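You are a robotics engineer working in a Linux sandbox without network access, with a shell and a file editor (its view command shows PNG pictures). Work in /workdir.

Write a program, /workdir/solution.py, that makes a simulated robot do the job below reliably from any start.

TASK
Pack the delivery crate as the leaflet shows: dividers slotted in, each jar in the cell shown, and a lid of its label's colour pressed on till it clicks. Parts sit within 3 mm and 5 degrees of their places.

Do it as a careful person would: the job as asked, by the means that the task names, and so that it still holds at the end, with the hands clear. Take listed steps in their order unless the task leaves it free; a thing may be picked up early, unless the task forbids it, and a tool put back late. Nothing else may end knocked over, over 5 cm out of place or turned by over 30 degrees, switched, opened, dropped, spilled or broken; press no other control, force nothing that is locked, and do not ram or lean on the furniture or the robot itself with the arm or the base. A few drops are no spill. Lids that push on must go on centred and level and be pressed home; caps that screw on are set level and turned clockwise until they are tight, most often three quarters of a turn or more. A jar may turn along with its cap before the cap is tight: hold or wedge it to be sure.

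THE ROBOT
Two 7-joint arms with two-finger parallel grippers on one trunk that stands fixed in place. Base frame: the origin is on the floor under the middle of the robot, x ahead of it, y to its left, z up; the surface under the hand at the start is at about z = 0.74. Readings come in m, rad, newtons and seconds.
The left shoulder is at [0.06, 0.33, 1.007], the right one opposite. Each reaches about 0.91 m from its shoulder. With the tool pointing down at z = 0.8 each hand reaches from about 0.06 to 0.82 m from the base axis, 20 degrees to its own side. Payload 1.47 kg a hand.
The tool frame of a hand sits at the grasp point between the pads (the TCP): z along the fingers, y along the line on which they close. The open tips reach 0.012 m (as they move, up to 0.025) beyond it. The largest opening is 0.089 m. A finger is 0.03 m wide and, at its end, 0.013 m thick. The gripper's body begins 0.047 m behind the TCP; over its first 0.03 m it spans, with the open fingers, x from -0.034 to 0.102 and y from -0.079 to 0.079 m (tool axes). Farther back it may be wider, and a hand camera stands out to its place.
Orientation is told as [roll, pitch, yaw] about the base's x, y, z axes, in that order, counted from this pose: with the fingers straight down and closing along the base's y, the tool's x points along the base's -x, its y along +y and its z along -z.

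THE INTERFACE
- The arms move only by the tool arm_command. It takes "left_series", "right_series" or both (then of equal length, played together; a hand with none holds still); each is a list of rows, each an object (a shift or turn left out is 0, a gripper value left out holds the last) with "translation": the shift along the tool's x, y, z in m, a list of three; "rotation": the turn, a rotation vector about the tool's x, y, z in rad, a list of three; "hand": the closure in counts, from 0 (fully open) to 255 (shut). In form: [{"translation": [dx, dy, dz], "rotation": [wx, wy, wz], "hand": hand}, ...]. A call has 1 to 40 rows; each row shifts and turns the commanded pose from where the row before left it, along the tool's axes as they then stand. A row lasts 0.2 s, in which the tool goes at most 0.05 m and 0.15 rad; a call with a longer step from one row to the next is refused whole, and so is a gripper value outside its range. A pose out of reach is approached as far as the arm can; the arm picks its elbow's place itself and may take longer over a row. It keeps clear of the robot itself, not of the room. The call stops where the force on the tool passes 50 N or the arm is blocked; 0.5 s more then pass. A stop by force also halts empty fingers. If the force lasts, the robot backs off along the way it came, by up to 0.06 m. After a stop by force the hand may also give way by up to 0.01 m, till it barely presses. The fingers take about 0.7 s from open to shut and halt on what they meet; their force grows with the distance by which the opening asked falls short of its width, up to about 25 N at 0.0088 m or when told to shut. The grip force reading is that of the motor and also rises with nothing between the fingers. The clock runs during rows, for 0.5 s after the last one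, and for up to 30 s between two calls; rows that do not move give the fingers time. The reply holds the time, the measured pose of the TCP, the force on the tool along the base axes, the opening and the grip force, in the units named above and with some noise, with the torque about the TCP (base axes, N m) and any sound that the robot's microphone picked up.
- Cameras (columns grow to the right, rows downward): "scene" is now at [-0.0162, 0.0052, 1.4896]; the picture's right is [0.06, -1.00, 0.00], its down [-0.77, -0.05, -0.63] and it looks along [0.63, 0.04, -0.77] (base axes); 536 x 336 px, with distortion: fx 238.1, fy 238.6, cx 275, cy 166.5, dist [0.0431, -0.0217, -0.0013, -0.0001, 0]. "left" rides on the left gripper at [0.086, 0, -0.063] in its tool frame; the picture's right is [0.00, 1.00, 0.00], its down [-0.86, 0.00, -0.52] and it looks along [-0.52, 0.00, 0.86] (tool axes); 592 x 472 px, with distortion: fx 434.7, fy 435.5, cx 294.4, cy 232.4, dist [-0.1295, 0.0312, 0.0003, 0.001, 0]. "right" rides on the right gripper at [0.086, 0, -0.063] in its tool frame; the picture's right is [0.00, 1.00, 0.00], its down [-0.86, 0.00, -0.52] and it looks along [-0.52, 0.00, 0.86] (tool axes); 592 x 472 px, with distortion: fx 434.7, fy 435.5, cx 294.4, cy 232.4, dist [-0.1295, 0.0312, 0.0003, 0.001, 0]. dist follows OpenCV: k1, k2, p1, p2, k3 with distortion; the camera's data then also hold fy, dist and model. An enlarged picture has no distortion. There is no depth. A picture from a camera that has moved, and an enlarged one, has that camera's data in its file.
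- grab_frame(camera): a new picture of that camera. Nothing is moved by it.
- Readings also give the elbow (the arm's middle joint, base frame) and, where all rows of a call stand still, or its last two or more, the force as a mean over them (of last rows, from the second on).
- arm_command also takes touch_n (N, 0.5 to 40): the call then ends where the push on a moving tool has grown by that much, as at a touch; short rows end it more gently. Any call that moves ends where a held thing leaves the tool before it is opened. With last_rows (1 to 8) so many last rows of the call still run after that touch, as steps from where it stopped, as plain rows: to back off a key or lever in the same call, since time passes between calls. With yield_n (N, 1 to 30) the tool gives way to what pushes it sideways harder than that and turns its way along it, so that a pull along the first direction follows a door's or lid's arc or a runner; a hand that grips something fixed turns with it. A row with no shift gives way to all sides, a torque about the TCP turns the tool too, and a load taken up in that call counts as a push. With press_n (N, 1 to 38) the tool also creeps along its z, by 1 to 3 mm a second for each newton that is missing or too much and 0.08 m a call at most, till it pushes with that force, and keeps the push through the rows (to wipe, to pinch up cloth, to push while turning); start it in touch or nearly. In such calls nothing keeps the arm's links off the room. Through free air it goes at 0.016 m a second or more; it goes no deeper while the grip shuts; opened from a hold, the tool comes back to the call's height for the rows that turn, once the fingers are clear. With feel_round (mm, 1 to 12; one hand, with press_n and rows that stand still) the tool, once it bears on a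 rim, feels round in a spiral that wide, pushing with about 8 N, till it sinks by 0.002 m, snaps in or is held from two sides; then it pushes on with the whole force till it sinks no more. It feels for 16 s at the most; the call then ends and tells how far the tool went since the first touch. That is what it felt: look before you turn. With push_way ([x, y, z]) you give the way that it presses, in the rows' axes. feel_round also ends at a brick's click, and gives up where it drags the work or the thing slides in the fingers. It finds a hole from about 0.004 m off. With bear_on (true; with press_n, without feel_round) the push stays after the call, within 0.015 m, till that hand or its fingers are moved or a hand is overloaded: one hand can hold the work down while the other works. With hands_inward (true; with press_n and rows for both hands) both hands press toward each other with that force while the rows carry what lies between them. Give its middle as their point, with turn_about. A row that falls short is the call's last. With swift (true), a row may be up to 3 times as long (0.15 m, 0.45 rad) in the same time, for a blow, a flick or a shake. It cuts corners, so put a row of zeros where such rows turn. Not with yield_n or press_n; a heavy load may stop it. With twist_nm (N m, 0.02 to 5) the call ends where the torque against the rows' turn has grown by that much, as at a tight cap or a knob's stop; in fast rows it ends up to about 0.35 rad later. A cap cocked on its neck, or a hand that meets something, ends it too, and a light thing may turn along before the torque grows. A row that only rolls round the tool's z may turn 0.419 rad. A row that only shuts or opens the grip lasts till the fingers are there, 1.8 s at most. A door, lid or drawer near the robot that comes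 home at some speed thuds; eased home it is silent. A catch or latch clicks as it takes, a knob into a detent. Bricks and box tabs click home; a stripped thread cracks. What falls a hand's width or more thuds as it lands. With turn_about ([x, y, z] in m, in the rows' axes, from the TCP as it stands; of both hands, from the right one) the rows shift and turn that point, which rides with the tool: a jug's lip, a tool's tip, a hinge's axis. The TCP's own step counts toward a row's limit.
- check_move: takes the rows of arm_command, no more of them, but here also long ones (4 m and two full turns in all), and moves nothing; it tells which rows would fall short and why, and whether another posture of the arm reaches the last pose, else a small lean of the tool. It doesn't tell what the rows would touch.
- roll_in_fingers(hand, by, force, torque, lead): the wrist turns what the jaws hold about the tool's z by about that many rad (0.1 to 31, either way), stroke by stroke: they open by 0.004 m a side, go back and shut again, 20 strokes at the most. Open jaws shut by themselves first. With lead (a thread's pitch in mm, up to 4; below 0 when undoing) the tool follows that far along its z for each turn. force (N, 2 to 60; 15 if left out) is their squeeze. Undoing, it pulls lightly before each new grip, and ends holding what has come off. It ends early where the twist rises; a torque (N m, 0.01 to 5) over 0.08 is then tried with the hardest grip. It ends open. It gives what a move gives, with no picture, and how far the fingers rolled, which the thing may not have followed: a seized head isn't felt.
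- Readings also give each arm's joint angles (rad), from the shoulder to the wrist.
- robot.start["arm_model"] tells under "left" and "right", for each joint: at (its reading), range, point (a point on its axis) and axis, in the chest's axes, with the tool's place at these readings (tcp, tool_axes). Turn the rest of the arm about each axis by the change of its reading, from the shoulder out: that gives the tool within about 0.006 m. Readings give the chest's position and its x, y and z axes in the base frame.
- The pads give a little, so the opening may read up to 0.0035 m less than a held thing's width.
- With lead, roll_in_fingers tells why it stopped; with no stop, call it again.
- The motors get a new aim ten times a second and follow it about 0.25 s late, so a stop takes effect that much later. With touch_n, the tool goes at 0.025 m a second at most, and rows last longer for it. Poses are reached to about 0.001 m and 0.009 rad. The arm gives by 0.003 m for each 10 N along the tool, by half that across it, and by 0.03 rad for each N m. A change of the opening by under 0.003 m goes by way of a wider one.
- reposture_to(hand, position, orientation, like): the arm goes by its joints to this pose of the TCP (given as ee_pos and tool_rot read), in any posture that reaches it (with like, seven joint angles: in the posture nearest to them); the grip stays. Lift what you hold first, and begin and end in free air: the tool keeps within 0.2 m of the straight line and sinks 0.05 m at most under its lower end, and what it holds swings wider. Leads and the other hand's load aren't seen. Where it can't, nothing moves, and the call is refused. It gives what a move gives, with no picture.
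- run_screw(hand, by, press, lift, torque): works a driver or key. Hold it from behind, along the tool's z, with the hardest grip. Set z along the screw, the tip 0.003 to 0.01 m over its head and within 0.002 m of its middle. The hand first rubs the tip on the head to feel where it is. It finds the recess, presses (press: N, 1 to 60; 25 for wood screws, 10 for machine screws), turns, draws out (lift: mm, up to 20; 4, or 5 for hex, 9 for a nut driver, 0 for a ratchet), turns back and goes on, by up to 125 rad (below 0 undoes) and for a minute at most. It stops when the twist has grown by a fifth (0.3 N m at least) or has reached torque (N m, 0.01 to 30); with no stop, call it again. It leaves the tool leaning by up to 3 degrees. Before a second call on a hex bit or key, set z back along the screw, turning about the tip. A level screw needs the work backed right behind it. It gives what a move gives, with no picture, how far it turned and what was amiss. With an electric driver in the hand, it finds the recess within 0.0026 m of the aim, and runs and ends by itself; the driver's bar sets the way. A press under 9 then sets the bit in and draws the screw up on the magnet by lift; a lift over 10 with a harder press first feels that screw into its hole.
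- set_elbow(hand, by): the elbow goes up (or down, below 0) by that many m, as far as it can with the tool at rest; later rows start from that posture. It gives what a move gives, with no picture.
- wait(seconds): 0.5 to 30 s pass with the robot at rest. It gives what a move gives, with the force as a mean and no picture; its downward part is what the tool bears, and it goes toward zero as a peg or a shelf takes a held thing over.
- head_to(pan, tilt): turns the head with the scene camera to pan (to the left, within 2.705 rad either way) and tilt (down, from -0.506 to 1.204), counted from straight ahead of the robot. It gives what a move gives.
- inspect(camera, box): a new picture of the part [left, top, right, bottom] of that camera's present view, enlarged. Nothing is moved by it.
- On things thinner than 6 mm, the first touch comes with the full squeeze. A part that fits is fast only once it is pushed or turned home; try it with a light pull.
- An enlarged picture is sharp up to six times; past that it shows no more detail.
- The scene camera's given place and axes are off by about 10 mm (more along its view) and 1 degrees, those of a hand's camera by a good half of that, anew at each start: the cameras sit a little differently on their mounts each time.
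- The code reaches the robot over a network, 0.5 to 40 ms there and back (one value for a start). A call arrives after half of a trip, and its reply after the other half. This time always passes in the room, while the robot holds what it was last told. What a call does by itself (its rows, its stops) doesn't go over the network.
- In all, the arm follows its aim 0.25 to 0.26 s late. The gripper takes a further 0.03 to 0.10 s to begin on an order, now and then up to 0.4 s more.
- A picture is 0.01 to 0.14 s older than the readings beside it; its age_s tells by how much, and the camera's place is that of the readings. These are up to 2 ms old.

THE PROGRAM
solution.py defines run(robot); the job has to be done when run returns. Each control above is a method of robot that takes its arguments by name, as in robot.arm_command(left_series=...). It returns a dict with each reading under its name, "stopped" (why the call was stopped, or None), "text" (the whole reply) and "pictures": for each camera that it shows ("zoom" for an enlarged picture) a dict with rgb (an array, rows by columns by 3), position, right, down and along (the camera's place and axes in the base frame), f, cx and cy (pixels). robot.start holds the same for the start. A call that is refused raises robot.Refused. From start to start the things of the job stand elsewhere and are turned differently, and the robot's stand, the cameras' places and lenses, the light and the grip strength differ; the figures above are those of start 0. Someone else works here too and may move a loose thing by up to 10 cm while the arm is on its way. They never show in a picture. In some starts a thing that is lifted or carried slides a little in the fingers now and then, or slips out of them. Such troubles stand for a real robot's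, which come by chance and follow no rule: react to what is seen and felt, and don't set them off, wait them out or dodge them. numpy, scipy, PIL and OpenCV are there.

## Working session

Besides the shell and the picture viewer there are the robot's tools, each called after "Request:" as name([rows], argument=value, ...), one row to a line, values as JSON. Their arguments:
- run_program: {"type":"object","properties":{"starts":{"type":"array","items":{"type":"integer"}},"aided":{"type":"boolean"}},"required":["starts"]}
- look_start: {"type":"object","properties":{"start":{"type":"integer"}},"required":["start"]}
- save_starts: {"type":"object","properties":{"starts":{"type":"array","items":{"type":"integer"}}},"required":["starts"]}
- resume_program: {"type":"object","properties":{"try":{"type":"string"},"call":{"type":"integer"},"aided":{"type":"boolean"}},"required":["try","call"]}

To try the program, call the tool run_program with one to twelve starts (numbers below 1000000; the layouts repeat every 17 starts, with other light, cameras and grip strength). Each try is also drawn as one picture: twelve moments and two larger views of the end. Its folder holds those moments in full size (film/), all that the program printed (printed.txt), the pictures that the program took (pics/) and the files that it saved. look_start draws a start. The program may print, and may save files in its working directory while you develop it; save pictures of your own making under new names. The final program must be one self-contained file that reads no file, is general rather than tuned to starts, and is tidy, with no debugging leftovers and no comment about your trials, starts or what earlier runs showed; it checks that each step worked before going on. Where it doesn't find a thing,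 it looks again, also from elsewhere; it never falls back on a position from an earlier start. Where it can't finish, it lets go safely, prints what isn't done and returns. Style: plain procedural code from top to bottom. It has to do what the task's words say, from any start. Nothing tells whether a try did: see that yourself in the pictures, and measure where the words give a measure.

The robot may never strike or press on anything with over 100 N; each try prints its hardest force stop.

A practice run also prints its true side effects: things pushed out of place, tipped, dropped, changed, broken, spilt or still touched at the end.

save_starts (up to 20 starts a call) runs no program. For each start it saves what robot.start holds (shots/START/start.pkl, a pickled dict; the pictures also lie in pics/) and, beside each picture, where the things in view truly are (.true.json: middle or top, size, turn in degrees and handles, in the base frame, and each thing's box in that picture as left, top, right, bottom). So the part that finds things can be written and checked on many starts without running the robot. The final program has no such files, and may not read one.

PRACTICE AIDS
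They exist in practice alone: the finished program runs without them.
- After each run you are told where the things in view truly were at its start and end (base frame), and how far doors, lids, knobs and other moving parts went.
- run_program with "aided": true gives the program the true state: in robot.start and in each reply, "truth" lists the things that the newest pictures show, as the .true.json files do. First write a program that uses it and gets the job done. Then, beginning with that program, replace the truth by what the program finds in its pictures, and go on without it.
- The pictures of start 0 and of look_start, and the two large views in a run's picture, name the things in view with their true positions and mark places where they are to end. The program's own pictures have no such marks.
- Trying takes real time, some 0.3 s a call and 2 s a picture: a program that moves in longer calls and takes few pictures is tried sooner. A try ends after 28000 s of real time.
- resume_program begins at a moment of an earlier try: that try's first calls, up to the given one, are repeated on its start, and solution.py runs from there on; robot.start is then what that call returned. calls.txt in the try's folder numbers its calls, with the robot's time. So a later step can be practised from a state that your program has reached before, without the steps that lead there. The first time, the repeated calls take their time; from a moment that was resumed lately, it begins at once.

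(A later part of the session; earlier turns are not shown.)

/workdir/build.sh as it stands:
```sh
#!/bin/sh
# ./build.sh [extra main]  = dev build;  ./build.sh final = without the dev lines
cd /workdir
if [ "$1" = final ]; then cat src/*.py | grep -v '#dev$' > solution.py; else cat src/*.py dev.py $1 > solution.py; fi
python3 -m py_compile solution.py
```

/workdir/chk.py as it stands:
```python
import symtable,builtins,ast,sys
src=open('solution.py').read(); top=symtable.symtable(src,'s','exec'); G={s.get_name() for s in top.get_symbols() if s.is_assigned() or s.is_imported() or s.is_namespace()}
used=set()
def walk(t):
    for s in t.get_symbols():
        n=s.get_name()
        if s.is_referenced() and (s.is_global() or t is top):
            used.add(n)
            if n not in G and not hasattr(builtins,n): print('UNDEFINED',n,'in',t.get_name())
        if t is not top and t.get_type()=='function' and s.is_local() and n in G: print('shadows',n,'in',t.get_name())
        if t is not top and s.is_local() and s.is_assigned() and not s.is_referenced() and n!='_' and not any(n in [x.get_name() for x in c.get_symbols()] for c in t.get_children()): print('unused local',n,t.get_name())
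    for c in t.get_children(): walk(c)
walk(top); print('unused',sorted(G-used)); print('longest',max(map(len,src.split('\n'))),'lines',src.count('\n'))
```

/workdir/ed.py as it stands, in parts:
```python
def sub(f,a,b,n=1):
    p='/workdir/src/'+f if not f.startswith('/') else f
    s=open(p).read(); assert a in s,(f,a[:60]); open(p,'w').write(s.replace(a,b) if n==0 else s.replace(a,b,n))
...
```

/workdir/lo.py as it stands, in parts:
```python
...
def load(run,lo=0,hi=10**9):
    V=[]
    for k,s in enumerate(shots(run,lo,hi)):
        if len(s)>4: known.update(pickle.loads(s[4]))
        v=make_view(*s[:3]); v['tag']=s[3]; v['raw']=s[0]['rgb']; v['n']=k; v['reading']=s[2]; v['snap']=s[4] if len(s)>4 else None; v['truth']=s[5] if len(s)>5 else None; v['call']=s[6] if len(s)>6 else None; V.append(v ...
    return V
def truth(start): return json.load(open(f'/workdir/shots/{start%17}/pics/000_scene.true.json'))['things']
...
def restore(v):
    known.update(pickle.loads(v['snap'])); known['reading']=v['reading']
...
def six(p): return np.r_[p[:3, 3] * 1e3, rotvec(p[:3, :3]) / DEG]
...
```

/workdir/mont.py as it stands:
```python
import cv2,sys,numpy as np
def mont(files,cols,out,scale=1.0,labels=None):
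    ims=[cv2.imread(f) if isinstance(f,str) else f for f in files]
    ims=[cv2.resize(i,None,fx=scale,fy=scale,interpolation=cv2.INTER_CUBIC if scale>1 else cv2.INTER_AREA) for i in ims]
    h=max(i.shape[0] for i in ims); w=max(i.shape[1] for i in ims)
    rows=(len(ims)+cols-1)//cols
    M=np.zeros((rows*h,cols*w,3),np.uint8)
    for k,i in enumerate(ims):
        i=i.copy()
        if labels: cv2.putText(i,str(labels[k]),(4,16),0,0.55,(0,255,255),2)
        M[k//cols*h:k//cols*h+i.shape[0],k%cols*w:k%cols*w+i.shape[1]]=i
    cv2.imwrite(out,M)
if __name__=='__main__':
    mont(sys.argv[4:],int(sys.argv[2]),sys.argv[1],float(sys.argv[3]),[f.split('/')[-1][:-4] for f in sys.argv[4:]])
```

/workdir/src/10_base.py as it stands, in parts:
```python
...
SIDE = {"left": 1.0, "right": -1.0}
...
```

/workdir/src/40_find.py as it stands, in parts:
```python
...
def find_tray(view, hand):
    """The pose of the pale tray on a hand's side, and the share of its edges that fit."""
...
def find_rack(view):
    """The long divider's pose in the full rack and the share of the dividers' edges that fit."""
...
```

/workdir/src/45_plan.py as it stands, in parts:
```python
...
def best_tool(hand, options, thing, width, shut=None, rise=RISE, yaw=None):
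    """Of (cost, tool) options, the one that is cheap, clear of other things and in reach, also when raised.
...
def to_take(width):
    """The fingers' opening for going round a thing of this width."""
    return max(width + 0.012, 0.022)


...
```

```bash
cd /workdir && cat src/70_take.py src/75_put.py src/80_run.py
```

```text
# ---------------------------------------------------------------- taking parts up

def close_on(robot, hand, thing, tool, width):
    """Shuts the fingers on a part that they were to grip with the tool at a pose, and notes how they hold it."""
    opening = set_opening(robot, hand, 0)
    log('  shut', diff(tool_of(hand), tool)[:3], st(hand))  #dev
    if not -0.004 < opening - width < 0.0015:
        raise Trouble(f"the fingers did not close on the {thing['kind']}")
    # The pads bring the part to their middle; along them it stays where it was.
    miss = inverse(tool_of(hand)) @ tool
    hold = frame(miss[:3, 3] * (1, 0, 1), rot(rotvec(miss[:3, :3]) * (0, 1, 0))) @ inverse(tool) @ thing["pose"]
    known["held"] = {"hand": hand, "thing": thing, "hold": hold, "width": width, "from": thing["pose"]}


def grip(robot, hand, thing, tool):
    """Closes the fingers on a part that rests somewhere; one that stands gets a last look from just above."""
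    width = stance(thing["kind"], thing["pose"])[2][1]
    stands = tilt_of(thing["pose"]) < 6 * DEG
    grasp, up = inverse(upright(thing["pose"])) @ tool, unit(UP - tool[2, 1] * tool[:3, 1])
    log('grasp', thing["kind"], thing.get("colour"), hand, six(tool)[:3], 'lean %.0f yaw %.0f' % (tipping(tool) / DEG, tip_and_yaw(hand, tool)[1] / DEG), 'room %.1f' % (1e3 * clearance(tool, obstacles(tool, thing), to_take(width), width)))  #dev
    travel(robot, hand, shifted(tool, up * 0.045 + UP * (RISE - 0.045)))
    set_opening(robot, hand, to_take(width))
    touched = feel_to(robot, hand, tool[:3, 3] + up * 0.045, 2, 0.005)
    if stands:
        known['tag'] = 'hover'  #dev
        if not thing.get("astray") and (thing["kind"] != "jar" or tipping(tool) < 25 * DEG):
            refit_thing([look(robot, hand)], thing, 0.006)
        thing["pose"] = upright(thing["pose"])
        tool = thing["pose"] @ grasp
    settle(robot, hand, shifted(tool, up * 0.042), 0.001, 2)
    for short, step in ((0.012, 0.004), (0, 0.0015)):
        touched = touched or feel_to(robot, hand, tool[:3, 3] + up * short, 2, step)
    if touched and (tool_of(hand)[:3, 3] - tool[:3, 3]) @ up > 0.003:
        known["felt"].append(apply(tool_of(hand), [(0, s * (to_take(width) / 2 + 0.007), finger_reach(width)) for s in (-1, 1)]))
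        raise Trouble("the fingers met something")
    close_on(robot, hand, thing, tool, width)


def shove(robot, thing):
    """Pushes a part that the fingers cannot get round towards open ground."""
    way, far, hand, tool = choose_shove(thing)
    log('shove', thing["kind"], six(thing["pose"]), way, far, hand, apply(tool, UP * finger_reach(0)) * 1e3, tipping(tool) / DEG)  #dev
    travel(robot, hand, shifted(tool, UP * RISE))
    set_opening(robot, hand, 0)
    if not lower(robot, hand, tool[2, 3] + 0.008, 2, 0.005):
        settle(robot, hand, shifted(tool, UP * 0.007), 0.001, 2)
        if lower(robot, hand, tool[2, 3], 1.5, 0.0008):
            log('  rests', diff(tool_of(hand), tool), st(hand))  #dev
            settle(robot, hand, shifted(tool_of(hand), UP * 0.0015), tries=1)
        log('  from', diff(tool_of(hand), tool)[:3])  #dev
        start = tool_of(hand)
        feel_to(robot, hand, start[:3, 3] + way * (far + 0.006), 4, 0.003)
        log('  shoved', diff(tool_of(hand), tool)[:3], known["reading"]["stopped"])  #dev
        thing["pose"] = shifted(thing["pose"], way * max(apart(tool_of(hand), start) - 0.006, 0))
    lift(robot, hand, RISE)


def pick(robot, kind, colour, goal):
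    """Lifts a loose part of a kind and colour: a stray one first, else the one that is easiest to put at the goal."""
    def grasp_for(thing):
        merit, hand, tool = choose_grasp(thing, goal)
        if hand is None:
            merit, hand, tool = choose_grasp(thing)
            merit = max(merit, -0.02) - 0.02
        return merit - 0.03 * count_near(thing["pose"], known["tried"]), hand, tool

    thing = max(loose(kind, colour), key=lambda thing: 1 if thing.get("astray") else grasp_for(thing)[0])
    known["tried"].append(thing["pose"])
    try:
        for _ in range(4):
            if thing.get("astray"):
                scrutinise(robot, thing)
            else:
                known['tag'] = 'view'  #dev
                _, hand, tool = grasp_for(thing)
                hand = hand or ("left" if thing["pose"][1, 3] > 0 else "right")
                view = examine(robot, hand, thing, None if tool is None else tip_and_yaw(hand, tool)[1])
                refit_thing([view], thing, 0.024)
                if kind == "lid":
                    refit_trays([view])
            _, hand, tool = grasp_for(thing)
            if hand is not None:
                break
            shove(robot, thing)
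        else:
            raise Trouble(f"there is no way to grip the {kind}")
        grip(robot, hand, thing, tool)
    except Trouble:
        thing["astray"] = True
        raise
    thing["astray"] = False
    known.update(tried=[], sought=[])
    lift(robot, hand, goal_rise(thing["pose"]))


def carry(robot, goal):
    """Carries the held thing to above a goal, and returns the turn with which it is to be set there."""
    tool = choose_placing(goal)
    if tool is None:
        raise Trouble("there is no room for the hand")
    travel(robot, known["held"]["hand"], shifted(tool, UP * goal_rise(goal)))
    return inverse(goal) @ tool @ known["held"]["hold"]


def tool_for(pose):
    """The tool pose at which the held thing has a pose."""
    return pose @ inverse(known["held"]["hold"])


def let_go(robot, place=None):
    """Opens the fingers, notes the thing as packed if it has reached its place, and lifts the hand clear."""
    hand, thing, width = (known["held"][key] for key in ("hand", "thing", "width"))
    thing["pose"], known["held"] = upright(held_pose()), None
    if place is not None:
        thing["place"], thing["pose"][2, 3] = place, TABLE + place[2, 3]
    set_opening(robot, hand, to_leave(width))
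    lift(robot, hand, goal_rise(thing["pose"]) + 0.005)


def set_down(robot, tool, doubt):
    """Lowers the held thing till it stands; the ground must be met within the doubt of the tool's height."""
    hand = known["held"]["hand"]
    early = lower(robot, hand, tool[2, 3] + doubt + 0.002, 2, 0.004)
    if not early:
        settle(robot, hand, shifted(tool, UP * (doubt + 0.002)))
    stands = not early and lower(robot, hand, tool[2, 3] - doubt - 0.004, 3, 0.001)
    log('  down', diff(tool_of(hand), tool), early, stands, st(hand)[-60:])  #dev
    if not stands:
        raise Trouble("it did not come to stand where it should")


def free_spot(goal):
    """A spot on a tray where the held thing can be stood, and taken from to the goal with another grasp; or None."""
    thing = known["held"]["thing"]
    inner = level_grid((0.04 - TRAY_L / 2, 0.04 - TRAY_W / 2), (TRAY_L / 2 - 0.04, TRAY_W / 2 - 0.04), 0.015, TRAY_FLOOR)
    spots = [frame(place) for tray in things_of("tray") for place in apply(tray["pose"], inner.reshape(-1, 3))]
    rooms = [np.linalg.norm((obstacles(spot, thing) - spot[:3, 3])[:, :2], axis=1).min() for spot in spots]
    for room, spot in sorted(zip(rooms, spots), key=lambda entry: -entry[0] + 0.1 * apart(entry[1], held_pose())):
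        thing["pose"] = spot
        if room > 0.04 and not count_near(spot, known["tried"]) and choose_placing(spot) is not None and choose_grasp(thing, goal)[1] is not None:
            return spot
    return None


def set_aside(robot, spot):
    """Stands the held thing on a spot of a tray."""
    log('aside', six(spot))  #dev
    thing = known["held"]["thing"]
    known["tried"].append(spot)
    set_down(robot, tool_for(spot @ carry(robot, spot)), 0.012)
    known["tried"].clear()
    let_go(robot)
    thing["pose"][2, 3] = spot[2, 3]


def hand_over(robot):
    """Passes the held part to the other hand, so that it hangs the right way up."""
    giver, thing, given = (known["held"][key] for key in ("hand", "thing", "width"))
    taker, width, origin = OTHER[giver], KINDS[thing["kind"]]["size"][1], known["held"]["from"]
    offering, taking = choose_meeting()
    if offering is None:
        raise Trouble(f"the {thing['kind']} cannot be passed to the other hand")
    log('meet', giver, six(offering), six(taking))  #dev
    travel(robot, giver, frame(offering[:3, 3], tool_of(giver)[:3, :3]))
    move(robot, giver, offering, step=0.025)
    grasp = inverse(offering @ known["held"]["hold"]) @ taking
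    set_opening(robot, taker, WIDE_OPEN)
    move(robot, taker, taking @ frame(-UP * 0.11))
    known['tag'] = 'meet'  #dev
    refit_held([look(robot, hand) for hand in SIDE])
    thing["pose"] = held_pose()
    taking = thing["pose"] @ grasp
    set_opening(robot, taker, to_take(width) + 0.004)
    move(robot, taker, taking @ frame(-UP * 0.045), step=0.02)
    settle(robot, taker, taking @ frame(-UP * 0.045), 0.001, 2)
    try:
        if feel_to(robot, taker, taking[:3, 3], 2, 0.003):
            raise Trouble("the hands met")
        close_on(robot, taker, thing, taking, width)
    finally:
        leaving = giver if holds(taker) else taker
        set_opening(robot, leaving, to_take(given if holds(taker) else width))
        move(robot, leaving, tool_of(leaving) @ frame(-UP * 0.1), step=0.01)
        park(robot, leaving)
    known["held"]["from"] = origin


# ---------------------------------------------------------------- putting parts in their places

def slot_in(robot, place, again):
    """Lowers the held divider into its slots; where it catches, it is measured again and tried a little aside."""
    hand, thing, crate = known["held"]["hand"], known["held"]["thing"], known["crate"]
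    along = 0.0
    for attempt, aside in enumerate((0, 0, 0.0005, -0.0005, 0.001, -0.001)):
        if attempt or again:
            # Over the crate's far half the scene camera sees it side-on.
            show = shifted(crate["pose"], (0.03, 0, 0.06))
            lower(robot, hand, tool_for(show @ carry(robot, show))[2, 3], 2, 0.005)
            known['tag'] = 'faceon'  #dev
            refit_held([look(robot, hand), crate_zoom(robot)])
            lift(robot, hand, 0.05)
        turn = carry(robot, crate["pose"] @ place)
        entry = (CRATE_H - CRATE_FLOOR if thing["kind"] == "long divider" else HIGH) + 0.0025
        feel_to(robot, hand, tool_for(crate["pose"] @ place @ turn)[:3, 3] + UP * (entry + 0.008), 2, 0.005)
        known['tag'] = 'over'  #dev
        refit_crate([look(robot, hand), crate_zoom(robot)])
        # A short divider has to meet the long one's notch as well as its own slots.
        towards = sum(((inverse(crate["pose"]) @ other["pose"])[:3, 3] * (0.4, 0.4, 0)
                       for other in things_of("long divider") if other is not thing), np.zeros(3))
        tool = tool_for(crate["pose"] @ shifted(place, towards.clip(-0.0004, 0.0004)) @ turn @ frame((along, aside, 0)))
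        settle(robot, hand, shifted(tool, UP * entry))
        log('  try', along, aside, diff(tool_of(hand), tool))  #dev
        for height, force in ((0.038, 2), (0.024, 2.5), (0.016, 2.5), (0.005, 4)):
            caught = all(lower(robot, hand, tool[2, 3] + height, force, 0.0012) for _ in range(2))
            play(robot, hand, rest(4))
            twist = known["reading"][hand + "_torque"] @ held_pose()[:3, 1]
            log('   at', height, diff(tool_of(hand), tool)[:3], caught, '%.2f' % twist, st(hand)[10:45])  #dev
            if caught or abs(twist) > 0.12:
                along += 0.0005 * np.sign(twist) * (abs(twist) > 0.12)
                break
        else:
            stands = lower(robot, hand, tool[2, 3] - 0.012, 6, 0.001)
            log('   floor', diff(tool_of(hand), tool)[:3], stands)  #dev
            if stands and tool_of(hand)[2, 3] < tool[2, 3] + 0.003:
                return let_go(robot, place)
        lift(robot, hand, tool[2, 3] + 0.1 - tool_of(hand)[2, 3])
    raise Trouble("the divider did not go into its slots")


def stand_in(robot, place):
    """Stands the held jar in the middle of its cell."""
    hand, crate = known["held"]["hand"], known["crate"]
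    turn = carry(robot, crate["pose"] @ place)
    known['tag'] = 'over'  #dev
    views = [crate_zoom(robot), look(robot, hand)]
    refit_held(views)
    refit_crate(views)
    tool = tool_for(crate["pose"] @ place @ turn)
    settle(robot, hand, shifted(tool, UP * 0.09), 0.001, 2)
    set_down(robot, tool, 0.005)
    let_go(robot, place)


def press_on(robot, place, again):
    """Sets the held lid level on the middle of its jar and presses it home."""
    hand, jar, seat = known["held"]["hand"], jar_under(place), frame(UP * LID_SEAT)
    if again:
        measure(robot, OTHER[hand], jar)
    turn = carry(robot, jar["pose"] @ seat)
    known['tag'] = 'over'  #dev
    views = [look(robot, hand), crate_zoom(robot)]
    refit_held(views[:1])
    refit_crate(views)
    tool = tool_for(jar["pose"] @ seat @ turn)
    settle(robot, hand, shifted(tool, UP * 0.03), 0.001, 1)
    if lower(robot, hand, tool[2, 3] + 0.017, 2, 0.003):
        raise Trouble("something is in the lid's way")
    known["heard"] = ""
    for aside in 0.001 * np.array([(0, 0), (0, 0), (1, 0), (-1, 0), (0, 1), (0, -1)])[:6 if again else 2]:
        settle(robot, hand, shifted(tool, (*aside, 0.016)))
        lower(robot, hand, tool[2, 3] - 0.012, 2, 0.001)
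        log('  press', aside, diff(tool_of(hand), tool), st(hand)[-30:])  #dev
        if tool_of(hand)[2, 3] < tool[2, 3] + 0.006:
            break
        lift(robot, hand, 0.005)
    else:
        raise Trouble("the lid catches on the jar's rim")
    for force in (12, 24):
        lower(robot, hand, tool[2, 3] - 0.012, 4 if "snap" in known["heard"] else force, 0.001)
        log('  press', force, diff(tool_of(hand), tool)[:3], st(hand)[-30:])  #dev
        if "snap" in known["heard"]:
            return let_go(robot, place)
    raise Trouble("the lid did not click")


def jar_under(place):
    return next(jar for jar in things_of("jar") if "place" in jar and apart(jar["place"], place) < 0.01)


def measure(robot, hand, thing):
    """Measures a packed part and the crate with an empty hand's camera and the scene camera."""
    known['tag'] = 'after'  #dev
    views = [examine(robot, hand, thing, tip_and_yaw(hand, tool_of(hand))[1]), crate_zoom(robot)]
    refit_crate(views)
    refit_thing(views, thing)


def confirm(robot, hand, thing):
    """Measures a packed part in its place; a jar that is not well within its limits is eased over."""
    for last in (False, False, True):
        measure(robot, hand, thing)
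        far, angle = misplacement(thing)
        log('PLACED', thing["kind"], thing.get("colour"), six(inverse(known["crate"]["pose"] @ thing["place"]) @ thing["pose"])[:5], '%.1f %.1f' % (far * 1e3, angle / DEG))  #dev
        if far < (0.003 if last or thing["kind"] in DIVIDERS else 0.002) and angle < 3 * DEG:
            return
        goal = known["crate"]["pose"] @ thing["place"]
        _, hand, tool = choose_grasp(thing, goal)
        if last or hand is None or thing["kind"] in DIVIDERS:
            break
        grip(robot, hand, thing, tool)
        lift(robot, hand, 0.005)
        set_down(robot, tool_for(flat(*goal[:3, 3], yaw_of(held_pose()))), 0.003)
        let_go(robot, thing["place"])
    raise Trouble(f"the {thing['kind']} does not sit in its place")


# ---------------------------------------------------------------- the job

def back_off(robot):
    """After a step that failed, opens empty fingers that are shut and lifts the hands over everything."""
    for hand in SIDE:
        lowest = apply(held_pose(), KINDS[known["held"]["thing"]["kind"]]["points"])[:, 2].min() if holds(hand) else tool_of(hand)[2, 3] - 0.025
        if not holds(hand) and known["reading"][hand + "_grip_force"] > 10:
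            set_opening(robot, hand, known["reading"][hand + "_width"] + 0.012)
        if lowest < TABLE + RISE - 0.01:
            lift(robot, hand, TABLE + RISE - lowest)


def keep_trying(robot, step, tries):
    """Does a step till it works; it is told how often it has failed."""
    for attempt in range(tries):
        try:
            if attempt:
                back_off(robot)
            return step(robot, attempt)
        except Trouble as trouble:
            log('TROUBLE', trouble, known["reading"]["stopped"], known["heard"][-20:])  #dev
            reason = trouble
    raise reason


def fetch(robot, kind, colour, goal):
    """Gets a part into a hand that holds it the right way for putting it at the goal."""
    for _ in range(5):
        if not known["held"]:
            pick(robot, kind, colour, goal)
        if tipping(tool_for(goal)) < (KINDS[kind]["lean"] + 4) * DEG and choose_placing(goal) is not None:
            return
        spot = free_spot(goal) if kind in ROUND else None
        if spot is None:
            hand_over(robot)
        else:
            set_aside(robot, spot)
    raise Trouble("no grasp reaches its place")


def pack(robot, attempt, kind, colour, place):
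    """Brings one part to its place in the crate and makes sure that it sits there."""
    thing = next((thing for thing in things_of(kind) if thing.get("place") is place), None)
    if thing is None and not loose(kind, colour) and attempt > 2:
        known["things"].append({"kind": kind, "colour": colour, "pose": known["crate"]["pose"], "astray": True})
    if attempt:
        survey(robot, attempt - 1)
    if thing is None or is_held(thing):
        if not known["held"] and not loose(kind, colour):
            raise Trouble(f"no loose {kind} for it is in sight")
        fetch(robot, kind, colour, known["crate"]["pose"] @ place)
        known["hand"], thing = known["held"]["hand"], known["held"]["thing"]
        if kind in DIVIDERS:
            slot_in(robot, place, attempt > 0)
        elif kind == "jar" or "place" in thing:
            stand_in(robot, place)
        else:
            press_on(robot, place, attempt > 0)
    confirm(robot, known["hand"], thing)
    known.update(tried=[], sought=[], felt=[])


def leaflet_steps():
    """The parts in the leaflet's order, as (name, kind, colour, place in the crate)."""
    steps = [("the long divider", "long divider", None, flat(0, 0, CRATE_FLOOR))]
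    steps += [(f"short divider {k + 1}", "short divider", None, flat((k - 1) * PITCH, 0, CRATE_FLOOR, np.pi / 2)) for k in range(3)]
    for row, name in enumerate(("back", "front")):
        cells = [(known["plan"][4 * row + k], flat((k - 1.5) * PITCH, (0.5 - row) * PITCH, CRATE_FLOOR)) for k in range(4)]
        # Each hand begins with the cell farthest from it: the jars come from the left, the lids from the right.
        cells.sort(key=lambda cell: (known["crate"]["pose"] @ cell[1])[1, 3])
        steps += [(f"the {name} row's {colour} jar", "jar", colour, place) for colour, place in cells]
        steps += [(f"the {name} row's {colour} lid", "lid", colour, shifted(place, UP * LID_SEAT)) for colour, place in cells[::-1]]
    return steps


def check_all(robot, attempt):
    """Looks over the packed crate once more, and sees to every lid that is not plainly in its place."""
    park(robot, *SIDE)
    known['tag'] = 'end'  #dev
    seek_crate(middle_zoom(robot, known["crate"]["pose"][1, 3]))
    view = crate_zoom(robot)
    refit_crate([view])
    lids = [lid for lid in things_of("lid") if "place" in lid]
    for lid in lids:
        refit_thing([view], lid)
        log('FINAL', lid["colour"], six(inverse(known["crate"]["pose"] @ lid["place"]) @ lid["pose"])[:3])  #dev
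    for lid in lids:
        if misplacement(lid)[0] > 0.0022:
            confirm(robot, known["hand"], lid)


def withdraw(robot, attempt):
    """Puts back what is still held and parks both hands."""
    back_off(robot)
    if known["held"]:
        hand, origin = known["held"]["hand"], known["held"]["from"]
        if attempt == 0:
            origin = origin @ carry(robot, origin)
        lower(robot, hand, tool_for(origin)[2, 3] - 0.02, 3, 0.002)
        let_go(robot)
    park(robot, *SIDE)


def run(robot):
    robot = Spy(robot)  #dev
    crate = {"kind": "crate", "pose": np.eye(4)}
    known.update(reading=robot.start, heard="", held=None, hand="right", crate=crate, things=[crate], tried=[], sought=[], felt=[],
                 offset={hand: np.zeros(6) for hand in SIDE}, mount={camera: np.zeros(6) for camera in ("left", "right", "scene")})
    for camera in known["mount"]:
        known["scene"] = make_view(robot.start["pictures"][camera], camera, robot.start)
    to_do = ["the dividers", "the jars", "the lids"]
    try:
        keep_trying(robot, withdraw, 2)
        for step in (measure_crate, read_leaflet, find_dividers, survey):
            keep_trying(robot, step, 5)
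        steps = leaflet_steps()
        to_do = [step[0] for step in steps] + ["the last check"]
        for _, kind, colour, place in steps:
            checkpoint(len(to_do))  #dev
            keep_trying(robot, functools.partial(pack, kind=kind, colour=colour, place=place), 7)
            to_do.pop(0)
        keep_trying(robot, check_all, 3)
        print("The crate is packed.")
    except Trouble as trouble:
        print(f"Stopped because {trouble}. Not done: {', '.join(to_do)}.")
    finally:  #dev
        dump()  #dev
    try:
        keep_trying(robot, withdraw, 3)
    except Trouble as trouble:
        print(f"The hands are not parked because {trouble}.")
```

```bash
cd /workdir && cat dev.py main_drop.py lg.sh
```

```text
import pickle, time, base64
SHOTS = []; STATES = {}
LOG = open('log.txt', 'w')
NC = [0]; TRUTH = [None]
def log(*a):
    print('%6.1f #%d' % (known['reading']['clock'], NC[0]), *a, file=LOG, flush=True)
np.set_printoptions(precision=2, suppress=True, linewidth=200)
_mv = make_view
def make_view(picture, camera, reading):
    v = _mv(picture, camera, reading)
    SHOTS.append((dict(picture, rgb=cv2.imencode('.png', picture['rgb'])[1].tobytes()), camera, {k: x for k, x in reading.items() if k not in ('pictures', 'text')}, known.get('tag'), snap(), TRUTH[0], NC[0]))
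    if len(SHOTS) >= 30: dump()
    return v
def snap():
    return pickle.dumps({k: x for k, x in known.items() if k not in ('reading', 'scene', 'robot')})
def checkpoint(name):
    STATES[NC[0]] = (name, snap())
def dump():
    pickle.dump(SHOTS, open('shots_%04d.pkl' % NC[0], 'ab')); SHOTS.clear(); pickle.dump(STATES, open('states.pkl', 'wb'))
def six(p):
    return np.r_[p[:3, 3] * 1e3, rotvec(p[:3, :3]) / DEG]
def diff(a, b):
    return np.r_[(a[:3, 3] - b[:3, 3]) * 1e3, rotvec(a[:3, :3] @ b[:3, :3].T) / DEG]
TEXT = open('text.txt', 'w')
class Spy:
    def __init__(s, r): s.r = r; s.start = r.start; s.Refused = r.Refused
    def __getattr__(s, n):
        def f(**k):
            NC[0] += 1
            o = getattr(s.r, n)(**k)
            print('#%d' % NC[0], n, {a: (len(b) if 'series' in a else b) for a, b in k.items()}, '\n', o['text'] if n not in ('grab_frame', 'inspect') else '', file=TEXT, flush=True)
            if 'truth' in o and n in ('inspect', 'grab_frame'): TRUTH[0] = o['truth']
            return o
        return f
def st(h):
    r = known['reading']
    return 'stop=%s F=%s T=%s w=%.1f g=%.0f %s' % (r['stopped'], r.get(h + '_mean force', r[h + '_contact_force']), r[h + '_torque'], r[h + '_width'] * 1e3, r[h + '_grip_force'], {k: x for k, x in r.items() if 'sound' in k or 'felt' in k or 'heard' in k} or '')


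# ---- dev experiments: short job, with deliberate drops
import os
LAYOUTS = LAYOUT_TABLE
ARM = {'at': None}
_play = play
def play(robot, hand, rows, **options):
    if ARM['at'] is not None and holds(hand) and not options and len(rows) > 5 and held_pose()[2, 3] > TABLE + 0.09 and 'translation' in rows[0]:
        n = len([r for r in rows if r]); k = max(1, min(int(ARM['at'] * n), 30)); ARM['at'] = None
        rows = [dict(r) for r in rows[:k]]; rows[-1]['hand'] = 40
        robot.arm_command(**{hand + '_series': rows + rest(2)})
        log('DROP at row', k, 'of', n)
        return _play(robot, hand, [{'hand': 255}] + rest(2))
    return _play(robot, hand, rows, **options)

def run(robot):
    robot = Spy(robot)
    crate = {"kind": "crate", "pose": np.eye(4)}
    known.update(reading=robot.start, heard="", held=None, hand="right", crate=crate, things=[crate], tried=[], sought=[], felt=[],
                 offset={hand: np.zeros(6) for hand in SIDE}, mount={camera: np.zeros(6) for camera in ("left", "right", "scene")})
    for camera in known["mount"]:
        known["scene"] = make_view(robot.start["pictures"][camera], camera, robot.start)
    T = robot.start['truth']; T = T['things'] if isinstance(T, dict) else T
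    key = [t for t in T if 'crate' in t['name']][0]['centre'][:2] + [t for t in T if t['name'] == 'long divider'][0]['centre'][:2]
    layout = int(np.argmin(np.linalg.norm(np.array(LAYOUTS) - key, axis=1)))
    rng = np.random.default_rng(layout + SEED)
    log('layout', layout, os.getcwd())
    try:
        keep_trying(robot, withdraw, 2)
        for step in (measure_crate, read_leaflet, find_dividers, survey):
            keep_trying(robot, step, 5)
        steps = leaflet_steps()
        for job in SCENARIO[layout].split():
            log('JOB', job)
            if job == 'corner':
                goal = known['crate']['pose'] @ steps[8][3]
                worst = min(things_of('lid'), key=lambda t: choose_grasp(t)[0])
                log('worst', worst['colour'], six(worst['pose']), choose_grasp(worst)[0])
                known['tried'] = [t['pose'] for t in things_of('lid') if t is not worst] * 30
                def step(robot, attempt):
                    if attempt: survey(robot, attempt - 1)
                    pick(robot, 'lid', worst['colour'], goal)
                keep_trying(robot, step, 3)
                known['tried'] = []
                set_aside(robot, free_spot(goal))
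                continue
            if job == 'far':
                goal = known['crate']['pose'] @ steps[4][3]
                worst = min(things_of('jar'), key=lambda t: choose_grasp(t, goal)[0])
                log('worst', worst['colour'], six(worst['pose']))
                known['tried'] = [t['pose'] for t in things_of('jar') if t is not worst] * 30
                job = str([k for k, s in enumerate(steps) if s[1] == 'jar' and s[2] == worst['colour']][0])
            k = int(job.rstrip('d')); _, kind, colour, place = steps[k]
            ARM['at'] = rng.uniform(0.05, 0.8) if job.endswith('d') else None
            checkpoint(k)
            keep_trying(robot, functools.partial(pack, kind=kind, colour=colour, place=place), 4)
        print('done')
    except Trouble as trouble:
        print(f"Stopped because {trouble}.")
    finally:
        dump()
    keep_trying(robot, withdraw, 3)
#!/bin/sh
sed -E 's/stop=stopped in row [0-9]+ \([a-z]+ hand\): //; s/the force on the tool changed by as much as was asked.*tool got/TOUCH/; s/ +/ /g; s/np.float64//g' runs/$1/log.txt
```

```bash
cd /workdir && cat t37.py t38.py lo.py; cat t34.py; ls runs; df -h . | tail -1; nproc
```

```text
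from kin import *
crate={'kind':'crate','pose':flat(.5,0,TABLE,-np.pi/2)}
R=lambda *a:frame(axes=rot(np.array(a)*DEG))
def track(hand,q,a,b):
    rows=rows_along(hand,(a,b)); p=a; worst=9; r=np.array(M[hand]['range'])
    for row in rows:
        p=p@frame(row['translation'],rot(row['rotation'])); q,e=ik(hand,p,q.clip(r[:,0]+1e-3,r[:,1]-1e-3),fix=range(7)); worst=min(worst,(q-r[:,0]).min(),(r[:,1]-q).min())
    return q,e,worst
for kind,pose in(('short divider',flat(.6,.3,.743,1)@R(90,0,0)),('short divider',flat(.6,-.3,.743,1)@R(-90,0,0)),('long divider',flat(.6,.3,.743,.2)@R(90,0,0)),('short divider',flat(.6,.3,.782,1)@R(180,0,0)),('jar',flat(.6,.3,.766,1)@R(90,0,0)),('jar',flat(.6,-.3,.766,2)@R(90,0,0)),('jar',flat(.6,.3,.818,1)@R(180,0,0)),('lid',flat(.6,-.3,.754,1)@R(180,0,0)),('lid',flat(.6,-.3,.7675,1)@R(90,0,0))):
    t={'kind':kind,'pose':pose}; known.update(things=[crate,t],felt=[],held=None)
    m,h,tool=choose_grasp(t); 
    if h is None: print(kind,'no grasp'); continue
    known['held']={'hand':h,'thing':t,'hold':inverse(tool)@pose,'width':stance(kind,pose)[2][1]}
    t0=time.time(); a,b=choose_meeting(); print(kind,stance(kind,pose)[0],h,six(tool)[:3],'%.1fs'%(time.time()-t0))
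    if a is None: print('  NO MEETING'); continue
    held=None; known['held'],held=None,known['held']
    for hand,x in((h,a),(OTHER[h],b)):
        q=np.array(ELBOW_UP); p0=park_pose(hand)
        if hand==h: q,_,_=track(hand,q,p0,shifted(tool,UP*.11)); p0=shifted(tool,UP*.11)
        q,e,w=track(hand,q,p0,x)
        print('  ',hand,six(x)[:3],'z',x[:3,2],'x',x[:3,0],'tip %.0f yaw %.0f'%(tipping(x)/DEG,tip_and_yaw(hand,x)[1]/DEG),q,'err %.4f margin %.2f'%(e,w),'elbow',fk(hand,q)[1][3])
exec(open("lo.py").read())
class R: pass
known.update(reading=None,felt=[],held=None)
def travel(robot,hand,goal): print(hand,six(goal),tipping(goal)/DEG,tip_and_yaw(hand,goal)[1]/DEG); raise Trouble()
crate={'kind':'crate','pose':flat(.5,0,TABLE,-np.pi/2)}
tray={'kind':'tray','pose':flat(.608,-.365,TABLE)}
for x,y in((.48,-.46),(.736,-.46),(.736,-.27),(.48,-.27)):
    t={'kind':'lid','colour':'blue','pose':flat(x,y,.744)}; known['things']=[crate,tray,t]
    t0=time.time(); print(choose_grasp(t)[:2])
    try: shove(None,t)
    except Trouble as e: print(e,time.time()-t0)
import glob,pickle,time,json,sys,os
for f in sorted(glob.glob('/workdir/src/*.py')): exec(compile(open(f).read(),f,'exec'))
from mont import mont
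np.set_printoptions(precision=2,suppress=True,linewidth=200)
def reset(): known['mount']={c:np.zeros(6) for c in('left','right','scene')}; known['offset']={c:np.zeros(6) for c in SIDE}
reset()
def shots(run,lo=0,hi=10**9):
    S=[]
    for f in sorted(glob.glob(f'/workdir/runs/{run}/shots_*.pkl')):
        if int(f[-8:-4])<lo: continue
        fh=open(f,'rb')
        while fh.peek(1):
            for s in pickle.load(fh):
                if lo<=s[6]<=hi: s[0]['rgb']=cv2.imdecode(np.frombuffer(s[0]['rgb'],np.uint8),1); S.append(s)
        if int(f[-8:-4])>hi: break
    return S
def load(run,lo=0,hi=10**9):
    V=[]
    for k,s in enumerate(shots(run,lo,hi)):
        if len(s)>4: known.update(pickle.loads(s[4]))
        v=make_view(*s[:3]); v['tag']=s[3]; v['raw']=s[0]['rgb']; v['n']=k; v['reading']=s[2]; v['snap']=s[4] if len(s)>4 else None; v['truth']=s[5] if len(s)>5 else None; v['call']=s[6] if len(s)>6 else None; V.append(v)
    return V
def truth(start): return json.load(open(f'/workdir/shots/{start%17}/pics/000_scene.true.json'))['things']
def bgr(v): return v['raw'][...,::-1].copy()
def draw(im,v,shape,pose,col=(255,0,255),bl=()):
    for p in edge_points(v,shape,pose,eye_of(v),bl)[1]:
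        x,y=np.round(p).astype(int); im[y,x]=col
    return im

def restore(v):
    known.update(pickle.loads(v['snap'])); known['reading']=v['reading']
def log(*a): print(*a)
def six(p): return np.r_[p[:3, 3] * 1e3, rotvec(p[:3, :3]) / DEG]
def diff(a, b): return np.r_[(a[:3, 3] - b[:3, 3]) * 1e3, rotvec(a[:3, :3] @ b[:3, :3].T) / DEG]
exec(open("lo.py").read())
# survey perception on saved first surveys
for run,S in pickle.load(open('tmp/surv.pkl','rb')).items():
    known.update(pickle.loads(S[1][4])); known['felt']=[]; V=[make_view(*s[:3]) for s in S[:-1]]
    print(run); t=time.time()
    r,sh=find_rack(V[0]); known['things'].append({'kind':'rack','pose':r}); print(' rack',six(r),sh)
    for v,h in zip(V[1:3],SIDE):
        tr,sh=find_tray(v,h); print(' tray',h,six(tr),'%.2f'%sh); known['things'].append({'kind':'tray','pose':tr})
    L=[]; globals()["log"]=lambda *a:L.append(a)
    note_rack(V[0]); note_round(V); refit_trays(V)
    print('  ',[(a[1][0],a[2][0],a[3]) for a in L if a[0]=='  found']); print('  ',[a[1:] for a in L if a[0]=='  tray'])
    print('  ',len(things_of('jar')),len(things_of('lid')),[t.get('astray') for t in things_of(*DIVIDERS)],'%.0fs'%(time.time()-t))
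002_start0
004_start14
005_start0
006_start0
006_start13
006_start14
006_start2
007_start0
007_start5
008_start0
009_start16
009_start5
009_start8
010_start16
011_start16
012_start16
013_start18
013_start20
013_start31
014_start34
014_start35
014_start36
014_start38
014_start39
014_start48
015_start51
016_start0
016_start1
016_start11
016_start12
016_start14
016_start15
016_start2
016_start3
016_start5
016_start6
016_start8
016_start9
/dev/vda        252G  2.3G   79G   3% /
2
```

```bash
cd /workdir && cat ed.py && python3 - <<'E'
from ed import *
sub('src/45_plan.py','''        for hand in SIDE:
            merit, tool = best_tool(hand, taking, thing, to_take(width), width)
''','''        for hand in SIDE:
            # A divider that lies flat is best passed on with its upper edge towards the other hand.
            options = [(cost + 0.004 * (SIDE[hand] * tool[:3, 1] @ thing["pose"][:3, 2] < -0.5), tool) for cost, tool in taking]
            merit, tool = best_tool(hand, options, thing, to_take(width), width)
''')
E
python3 t37.py
```

```text
def sub(f,a,b,n=1):
    p='/workdir/src/'+f if not f.startswith('/') else f
    s=open(p).read(); assert a in s,(f,a[:60]); open(p,'w').write(s.replace(a,b) if n==0 else s.replace(a,b,n))
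def cut(f,a,b,new):
    p='/workdir/src/'+f; s=open(p).read(); i=s.index(a); j=s.index(b,i) if b else len(s); open(p,'w').write(s[:i]+new+s[j:])
short divider lying left [592.28 249.1  764.9 ] 0.2s
   left [528.46  25.83 994.16] z [-0.72 -0.69  0.05] x [-0.16  0.23  0.96] tip 93 yaw 28 [-0.3   1.16  0.87  1.15  0.66  1.82 -2.23] err 0.0000 margin 0.82 elbow [0.34 0.37 1.09]
   right [542.19 -25.07 920.67] z [-0.69  0.71 -0.1 ] x [-0.04  0.1   0.99] tip 84 yaw -49 [-0.12  1.11  0.51  1.09  0.77  1.83 -2.09] err 0.0003 margin 0.84 elbow [ 0.34 -0.34  1.1 ]
short divider lying right [ 556.93 -328.2   764.9 ] 0.1s
   right [503.14 -25.83 991.68] z [-0.63  0.69 -0.35] x [ 0.65  0.23 -0.72] tip 69 yaw -188 [-0.22  0.7   0.6   1.46  0.71  1.65  0.35] err 0.0001 margin 1.15 elbow [ 0.28 -0.35  1.2 ]
   left [554.55  25.07 937.41] z [-0.53 -0.71 -0.46] x [-0.57 -0.1   0.82] tip 63 yaw 30 [-0.12  0.79  0.48  1.36  0.67  1.53 -2.51] err 0.0002 margin 0.55 elbow [0.3  0.33 1.18]
long divider lying left [489.5  256.17 764.9 ] 0.4s
   left [405.85  33.67 947.88] z [-0.   -0.7  -0.71] x [ 0.98 -0.16  0.15] tip 44 yaw 167 [-0.42 -0.28  0.83  2.45  1.23  0.97 -0.6 ] err 0.0002 margin 0.71 elbow [0.03 0.28 1.3 ]
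   right [515.63 -13.94 963.66] z [ 0.22  0.7  -0.68] x [ 0.98 -0.16  0.15] tip 47 yaw -185 [-0.42  0.05  0.91  2.23  1.16  0.55 -0.35] err 0.0002 margin 0.71 elbow [ 0.12 -0.31  1.3 ]
short divider upside down left [574.61 260.45 783.  ] 0.2s
   left [555.09  25.53 978.46] z [ 0.06 -1.    0.05] x [0.77 0.08 0.63] tip 93 yaw 144 [-0.5   0.54  0.73  2.06  1.56  1.21 -1.63] err 0.0000 margin 1.09 elbow [0.24 0.39 1.24]
   right [495.75 -24.46 930.33] z [-0.06  1.   -0.05] x [0.77 0.08 0.63] tip 87 yaw -138 [-0.24  0.45  0.42  2.17  1.52  1.34 -1.69] err 0.0001 margin 0.76 elbow [ 0.23 -0.35  1.25]
jar lying left [619.35 287.57 768.3 ] 0.7s
   left [521.17  13.34 940.95] z [ 0.09 -0.68 -0.73] x [-0.09 -0.74  0.67] tip 43 yaw 87 [-0.68  0.31  1.2   2.17  0.7   0.52 -1.75] err 0.0003 margin 0.99 elbow [0.17 0.36 1.28]
   right [517.31 -22.91 970.86] z [ 0.09  0.74 -0.67] x [ 0.09 -0.68 -0.73] tip 48 yaw -267 [-0.68  0.14  1.11  2.16  0.99  0.71  1.2 ] err 0.0003 margin 0.78 elbow [ 0.14 -0.33  1.29]
jar lying right [ 620.91 -290.43  768.3 ] 0.6s
   right [521.21 -13.34 940.95] z [ 0.1   0.68 -0.73] x [-0.09  0.74  0.67] tip 43 yaw -87 [-0.73  0.34  1.25  2.18  0.65  0.49 -1.71] err 0.0002 margin 0.98 elbow [ 0.18 -0.37  1.28]
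   left [517.2   22.91 970.85] z [ 0.09 -0.74 -0.67] x [ 0.1   0.68 -0.73] tip 48 yaw 267 [-0.68  0.14  1.11  2.16  0.99  0.71  1.19] err 0.0003 margin 0.78 elbow [0.14 0.33 1.29]
jar upside down left [600.  300.  810.1] 3.0s
   left [520.   31.1 950. ] z [-0. -1. -0.] x [ 0.76 -0.    0.65] tip 90 yaw 139 [-0.67  0.61  0.9   2.14  1.41  1.11 -1.68] err 0.0001 margin 1.02 elbow [0.24 0.42 1.23]
   right [520.  -31.1 950. ] z [0. 1. 0.] x [ 0.67 -0.    0.74] tip 90 yaw -132 [-0.23  0.44  0.39  2.14  1.58  1.36 -1.83] err 0.0001 margin 0.78 elbow [ 0.23 -0.35  1.25]
lid upside down right [ 600.  -300.   763.5] 1.3s
   right [519.28 -16.27 952.66] z [ 0.04  0.99 -0.16] x [0.92 0.02 0.38] tip 81 yaw -160 [-0.66  0.48  0.97  2.17  1.45  0.96 -1.29] err 0.0001 margin 0.98 elbow [ 0.21 -0.4   1.25]
   left [521.05  19.94 946.11] z [ 0.05 -0.98 -0.17] x [ 0.26  0.18 -0.95] tip 80 yaw 257 [-0.41  0.38  0.66  2.17  1.53  1.09  0.4 ] err 0.0001 margin 0.75 elbow [0.21 0.36 1.26]
lid lying right [ 605.89 -303.78  768.  ] 0.5s
  NO MEETINGTraceback (most recent call last):
  File "<stdin>", line 2, in <module>
  File "/workdir/ed.py", line 3, in sub
    s=open(p).read(); assert a in s,(f,a[:60]); open(p,'w').write(s.replace(a,b) if n==0 else s.replace(a,b,n))
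      ~~~~^^^
FileNotFoundError: [Errno 2] No such file or directory: '/workdir/src/src/45_plan.py'
```

```bash
cd /workdir && python3 - <<'E'
from ed import *
sub('45_plan.py','''        for hand in SIDE:
            merit, tool = best_tool(hand, taking, thing, to_take(width), width)
''','''        for hand in SIDE:
            # A divider that lies flat is best passed on with its upper edge towards the other hand.
            options = [(cost + 0.004 * (SIDE[hand] * tool[:3, 1] @ thing["pose"][:3, 2] < -0.5), tool) for cost, tool in taking]
            merit, tool = best_tool(hand, options, thing, to_take(width), width)
''')
E
python3 t37.py | head -12 | cut -c1-120
```

```text
short divider lying left [592.28 249.1  764.9 ] 0.3s
   left [496.97  30.89 984.7 ] z [-0.6  -0.68 -0.42] x [ 0.77 -0.34 -0.54] tip 65 yaw 175 [-0.59  0.94  1.19  1.58  0.26
   right [557.76 -30.69 946.1 ] z [-0.48  0.72 -0.5 ] x [-0.64  0.1   0.76] tip 60 yaw -28 [-0.13  0.72  0.46  1.42  0.6
short divider lying right [ 556.93 -328.2   764.9 ] 0.1s
   right [503.14 -25.83 991.68] z [-0.63  0.69 -0.35] x [ 0.65  0.23 -0.72] tip 69 yaw -188 [-0.22  0.7   0.6   1.46  0.
   left [554.55  25.07 937.41] z [-0.53 -0.71 -0.46] x [-0.57 -0.1   0.82] tip 63 yaw 30 [-0.12  0.79  0.48  1.36  0.67 
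long divider lying left [489.5  256.17 764.9 ] 0.3s
   left [405.85  33.67 947.88] z [-0.   -0.7  -0.71] x [ 0.98 -0.16  0.15] tip 44 yaw 167 [-0.42 -0.28  0.83  2.45  1.23
   right [515.63 -13.94 963.66] z [ 0.22  0.7  -0.68] x [ 0.98 -0.16  0.15] tip 47 yaw -185 [-0.42  0.05  0.91  2.23  1.
short divider upside down left [574.61 260.45 783.  ] 0.3s
   left [555.09  25.53 978.46] z [ 0.06 -1.    0.05] x [0.77 0.08 0.63] tip 93 yaw 144 [-0.5   0.54  0.73  2.06  1.56  1
   right [495.75 -24.46 930.33] z [-0.06  1.   -0.05] x [0.77 0.08 0.63] tip 87 yaw -138 [-0.24  0.45  0.42  2.17  1.52 
```

```bash
cd /workdir && cat t39.py; cat > t40.py <<'E'
exec(open("lo.py").read())
# rack and tray finders on the first survey of run 016
for run in sorted(glob.glob('runs/016_*')):
    run=run[5:]; V=load(run,0,130)
    zs=[v for v in V if v['tag']=='zs'][:2]
    if not zs: print(run,'none'); continue
    z=[v for v in V if v['tag']=='zc' and v['call']<zs[0]['call']][-1]; restore(z)
    T={t['name']:t for t in truth(int(run.split('start')[1]))}
    t=time.time(); r,sh=find_rack(z)
    print(run,'rack',six(r)[:2]-np.array(T['long divider']['centre'][:2])*1e3,'%.2f'%sh,*['| %s %.2f'%(six(a)[[0,1,5]],b) for a,b in (find_tray(v,h) for v,h in zip(zs,SIDE))],'%.0fs'%(time.time()-t))
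E
python3 t40.py
```

```text
exec(open('lo.py').read())



for run in sorted(glob.glob('runs/016*')):
    run=run[5:]; S=[s for s in shots(run,0,9) if s[3]=='zc']
    for s in S[:3]:
        reset(); v=make_view(*s[:3]); T=s[5]; T=T['things'] if isinstance(T,dict) else T
        c=[t for t in T if 'crate' in t['name']][0]
        p,sh=find_crate(v); print(run,six(p),'%.2f'%sh,c['centre'],c['yaw'])
016_start0 rack [ 0.66 -0.94] 0.97 | [607.81 263.57  -0.34] 0.91 | [ 605.86 -366.75   -0.21] 1.00 4s
016_start1 rack [-0.33 -0.47] 0.99 | [604.64 263.7    0.03] 0.89 | [ 606.34 -366.69    0.05] 1.00 4s
016_start11 rack [0.72 0.5 ] 0.97 | [570.36 356.21  -1.27] 0.84 | [ 556.63 -264.48    0.1 ] 1.00 6s
016_start12 rack [-0.11 -0.89] 0.98 | [606.86 263.84  -0.19] 0.96 | [ 605.41 -366.67   -0.26] 1.00 6s
016_start14 rack [ 0.47 -0.46] 0.99 | [606.93 313.94  -0.16] 0.92 | [ 607.47 -317.83   -0.1 ] 0.91 5s
016_start15 rack [ 0.19 -0.82] 0.99 | [607.15 263.47  -0.29] 0.75 | [ 607.39 -359.35    0.99] 1.00 5s
016_start2 rack [-0.18  0.08] 0.98 | [605.65 314.63  -0.07] 0.87 | [ 605.89 -316.48   -0.07] 1.00 5s
016_start3 rack [ 0.72 -0.87] 0.99 | [607.04 364.99   0.1 ] 0.74 | [ 607.1  -265.36    0.02] 0.91 5s
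016_start5 none
016_start6 rack [-0.94  0.99] 1.00 | [606.83 367.05   0.09] 0.77 | [ 602.19 -255.26   -1.2 ] 1.00 5s
016_start8 rack [0.06 0.3 ] 0.97 | [555.86 315.4    0.09] 0.89 | [ 556.69 -304.97   -3.07] 0.73 5s
016_start9 rack [0.61 1.15] 0.98 | [606.17 265.41   0.1 ] 0.80 | [ 594.65 -364.36    0.59] 1.00 5s
```

```bash
cd /workdir && ./build.sh && python3 chk.py | grep -E "UNDEF|^unused \["
```

```text
unused ['base64', 'rim_points', 'run', 'time']
```

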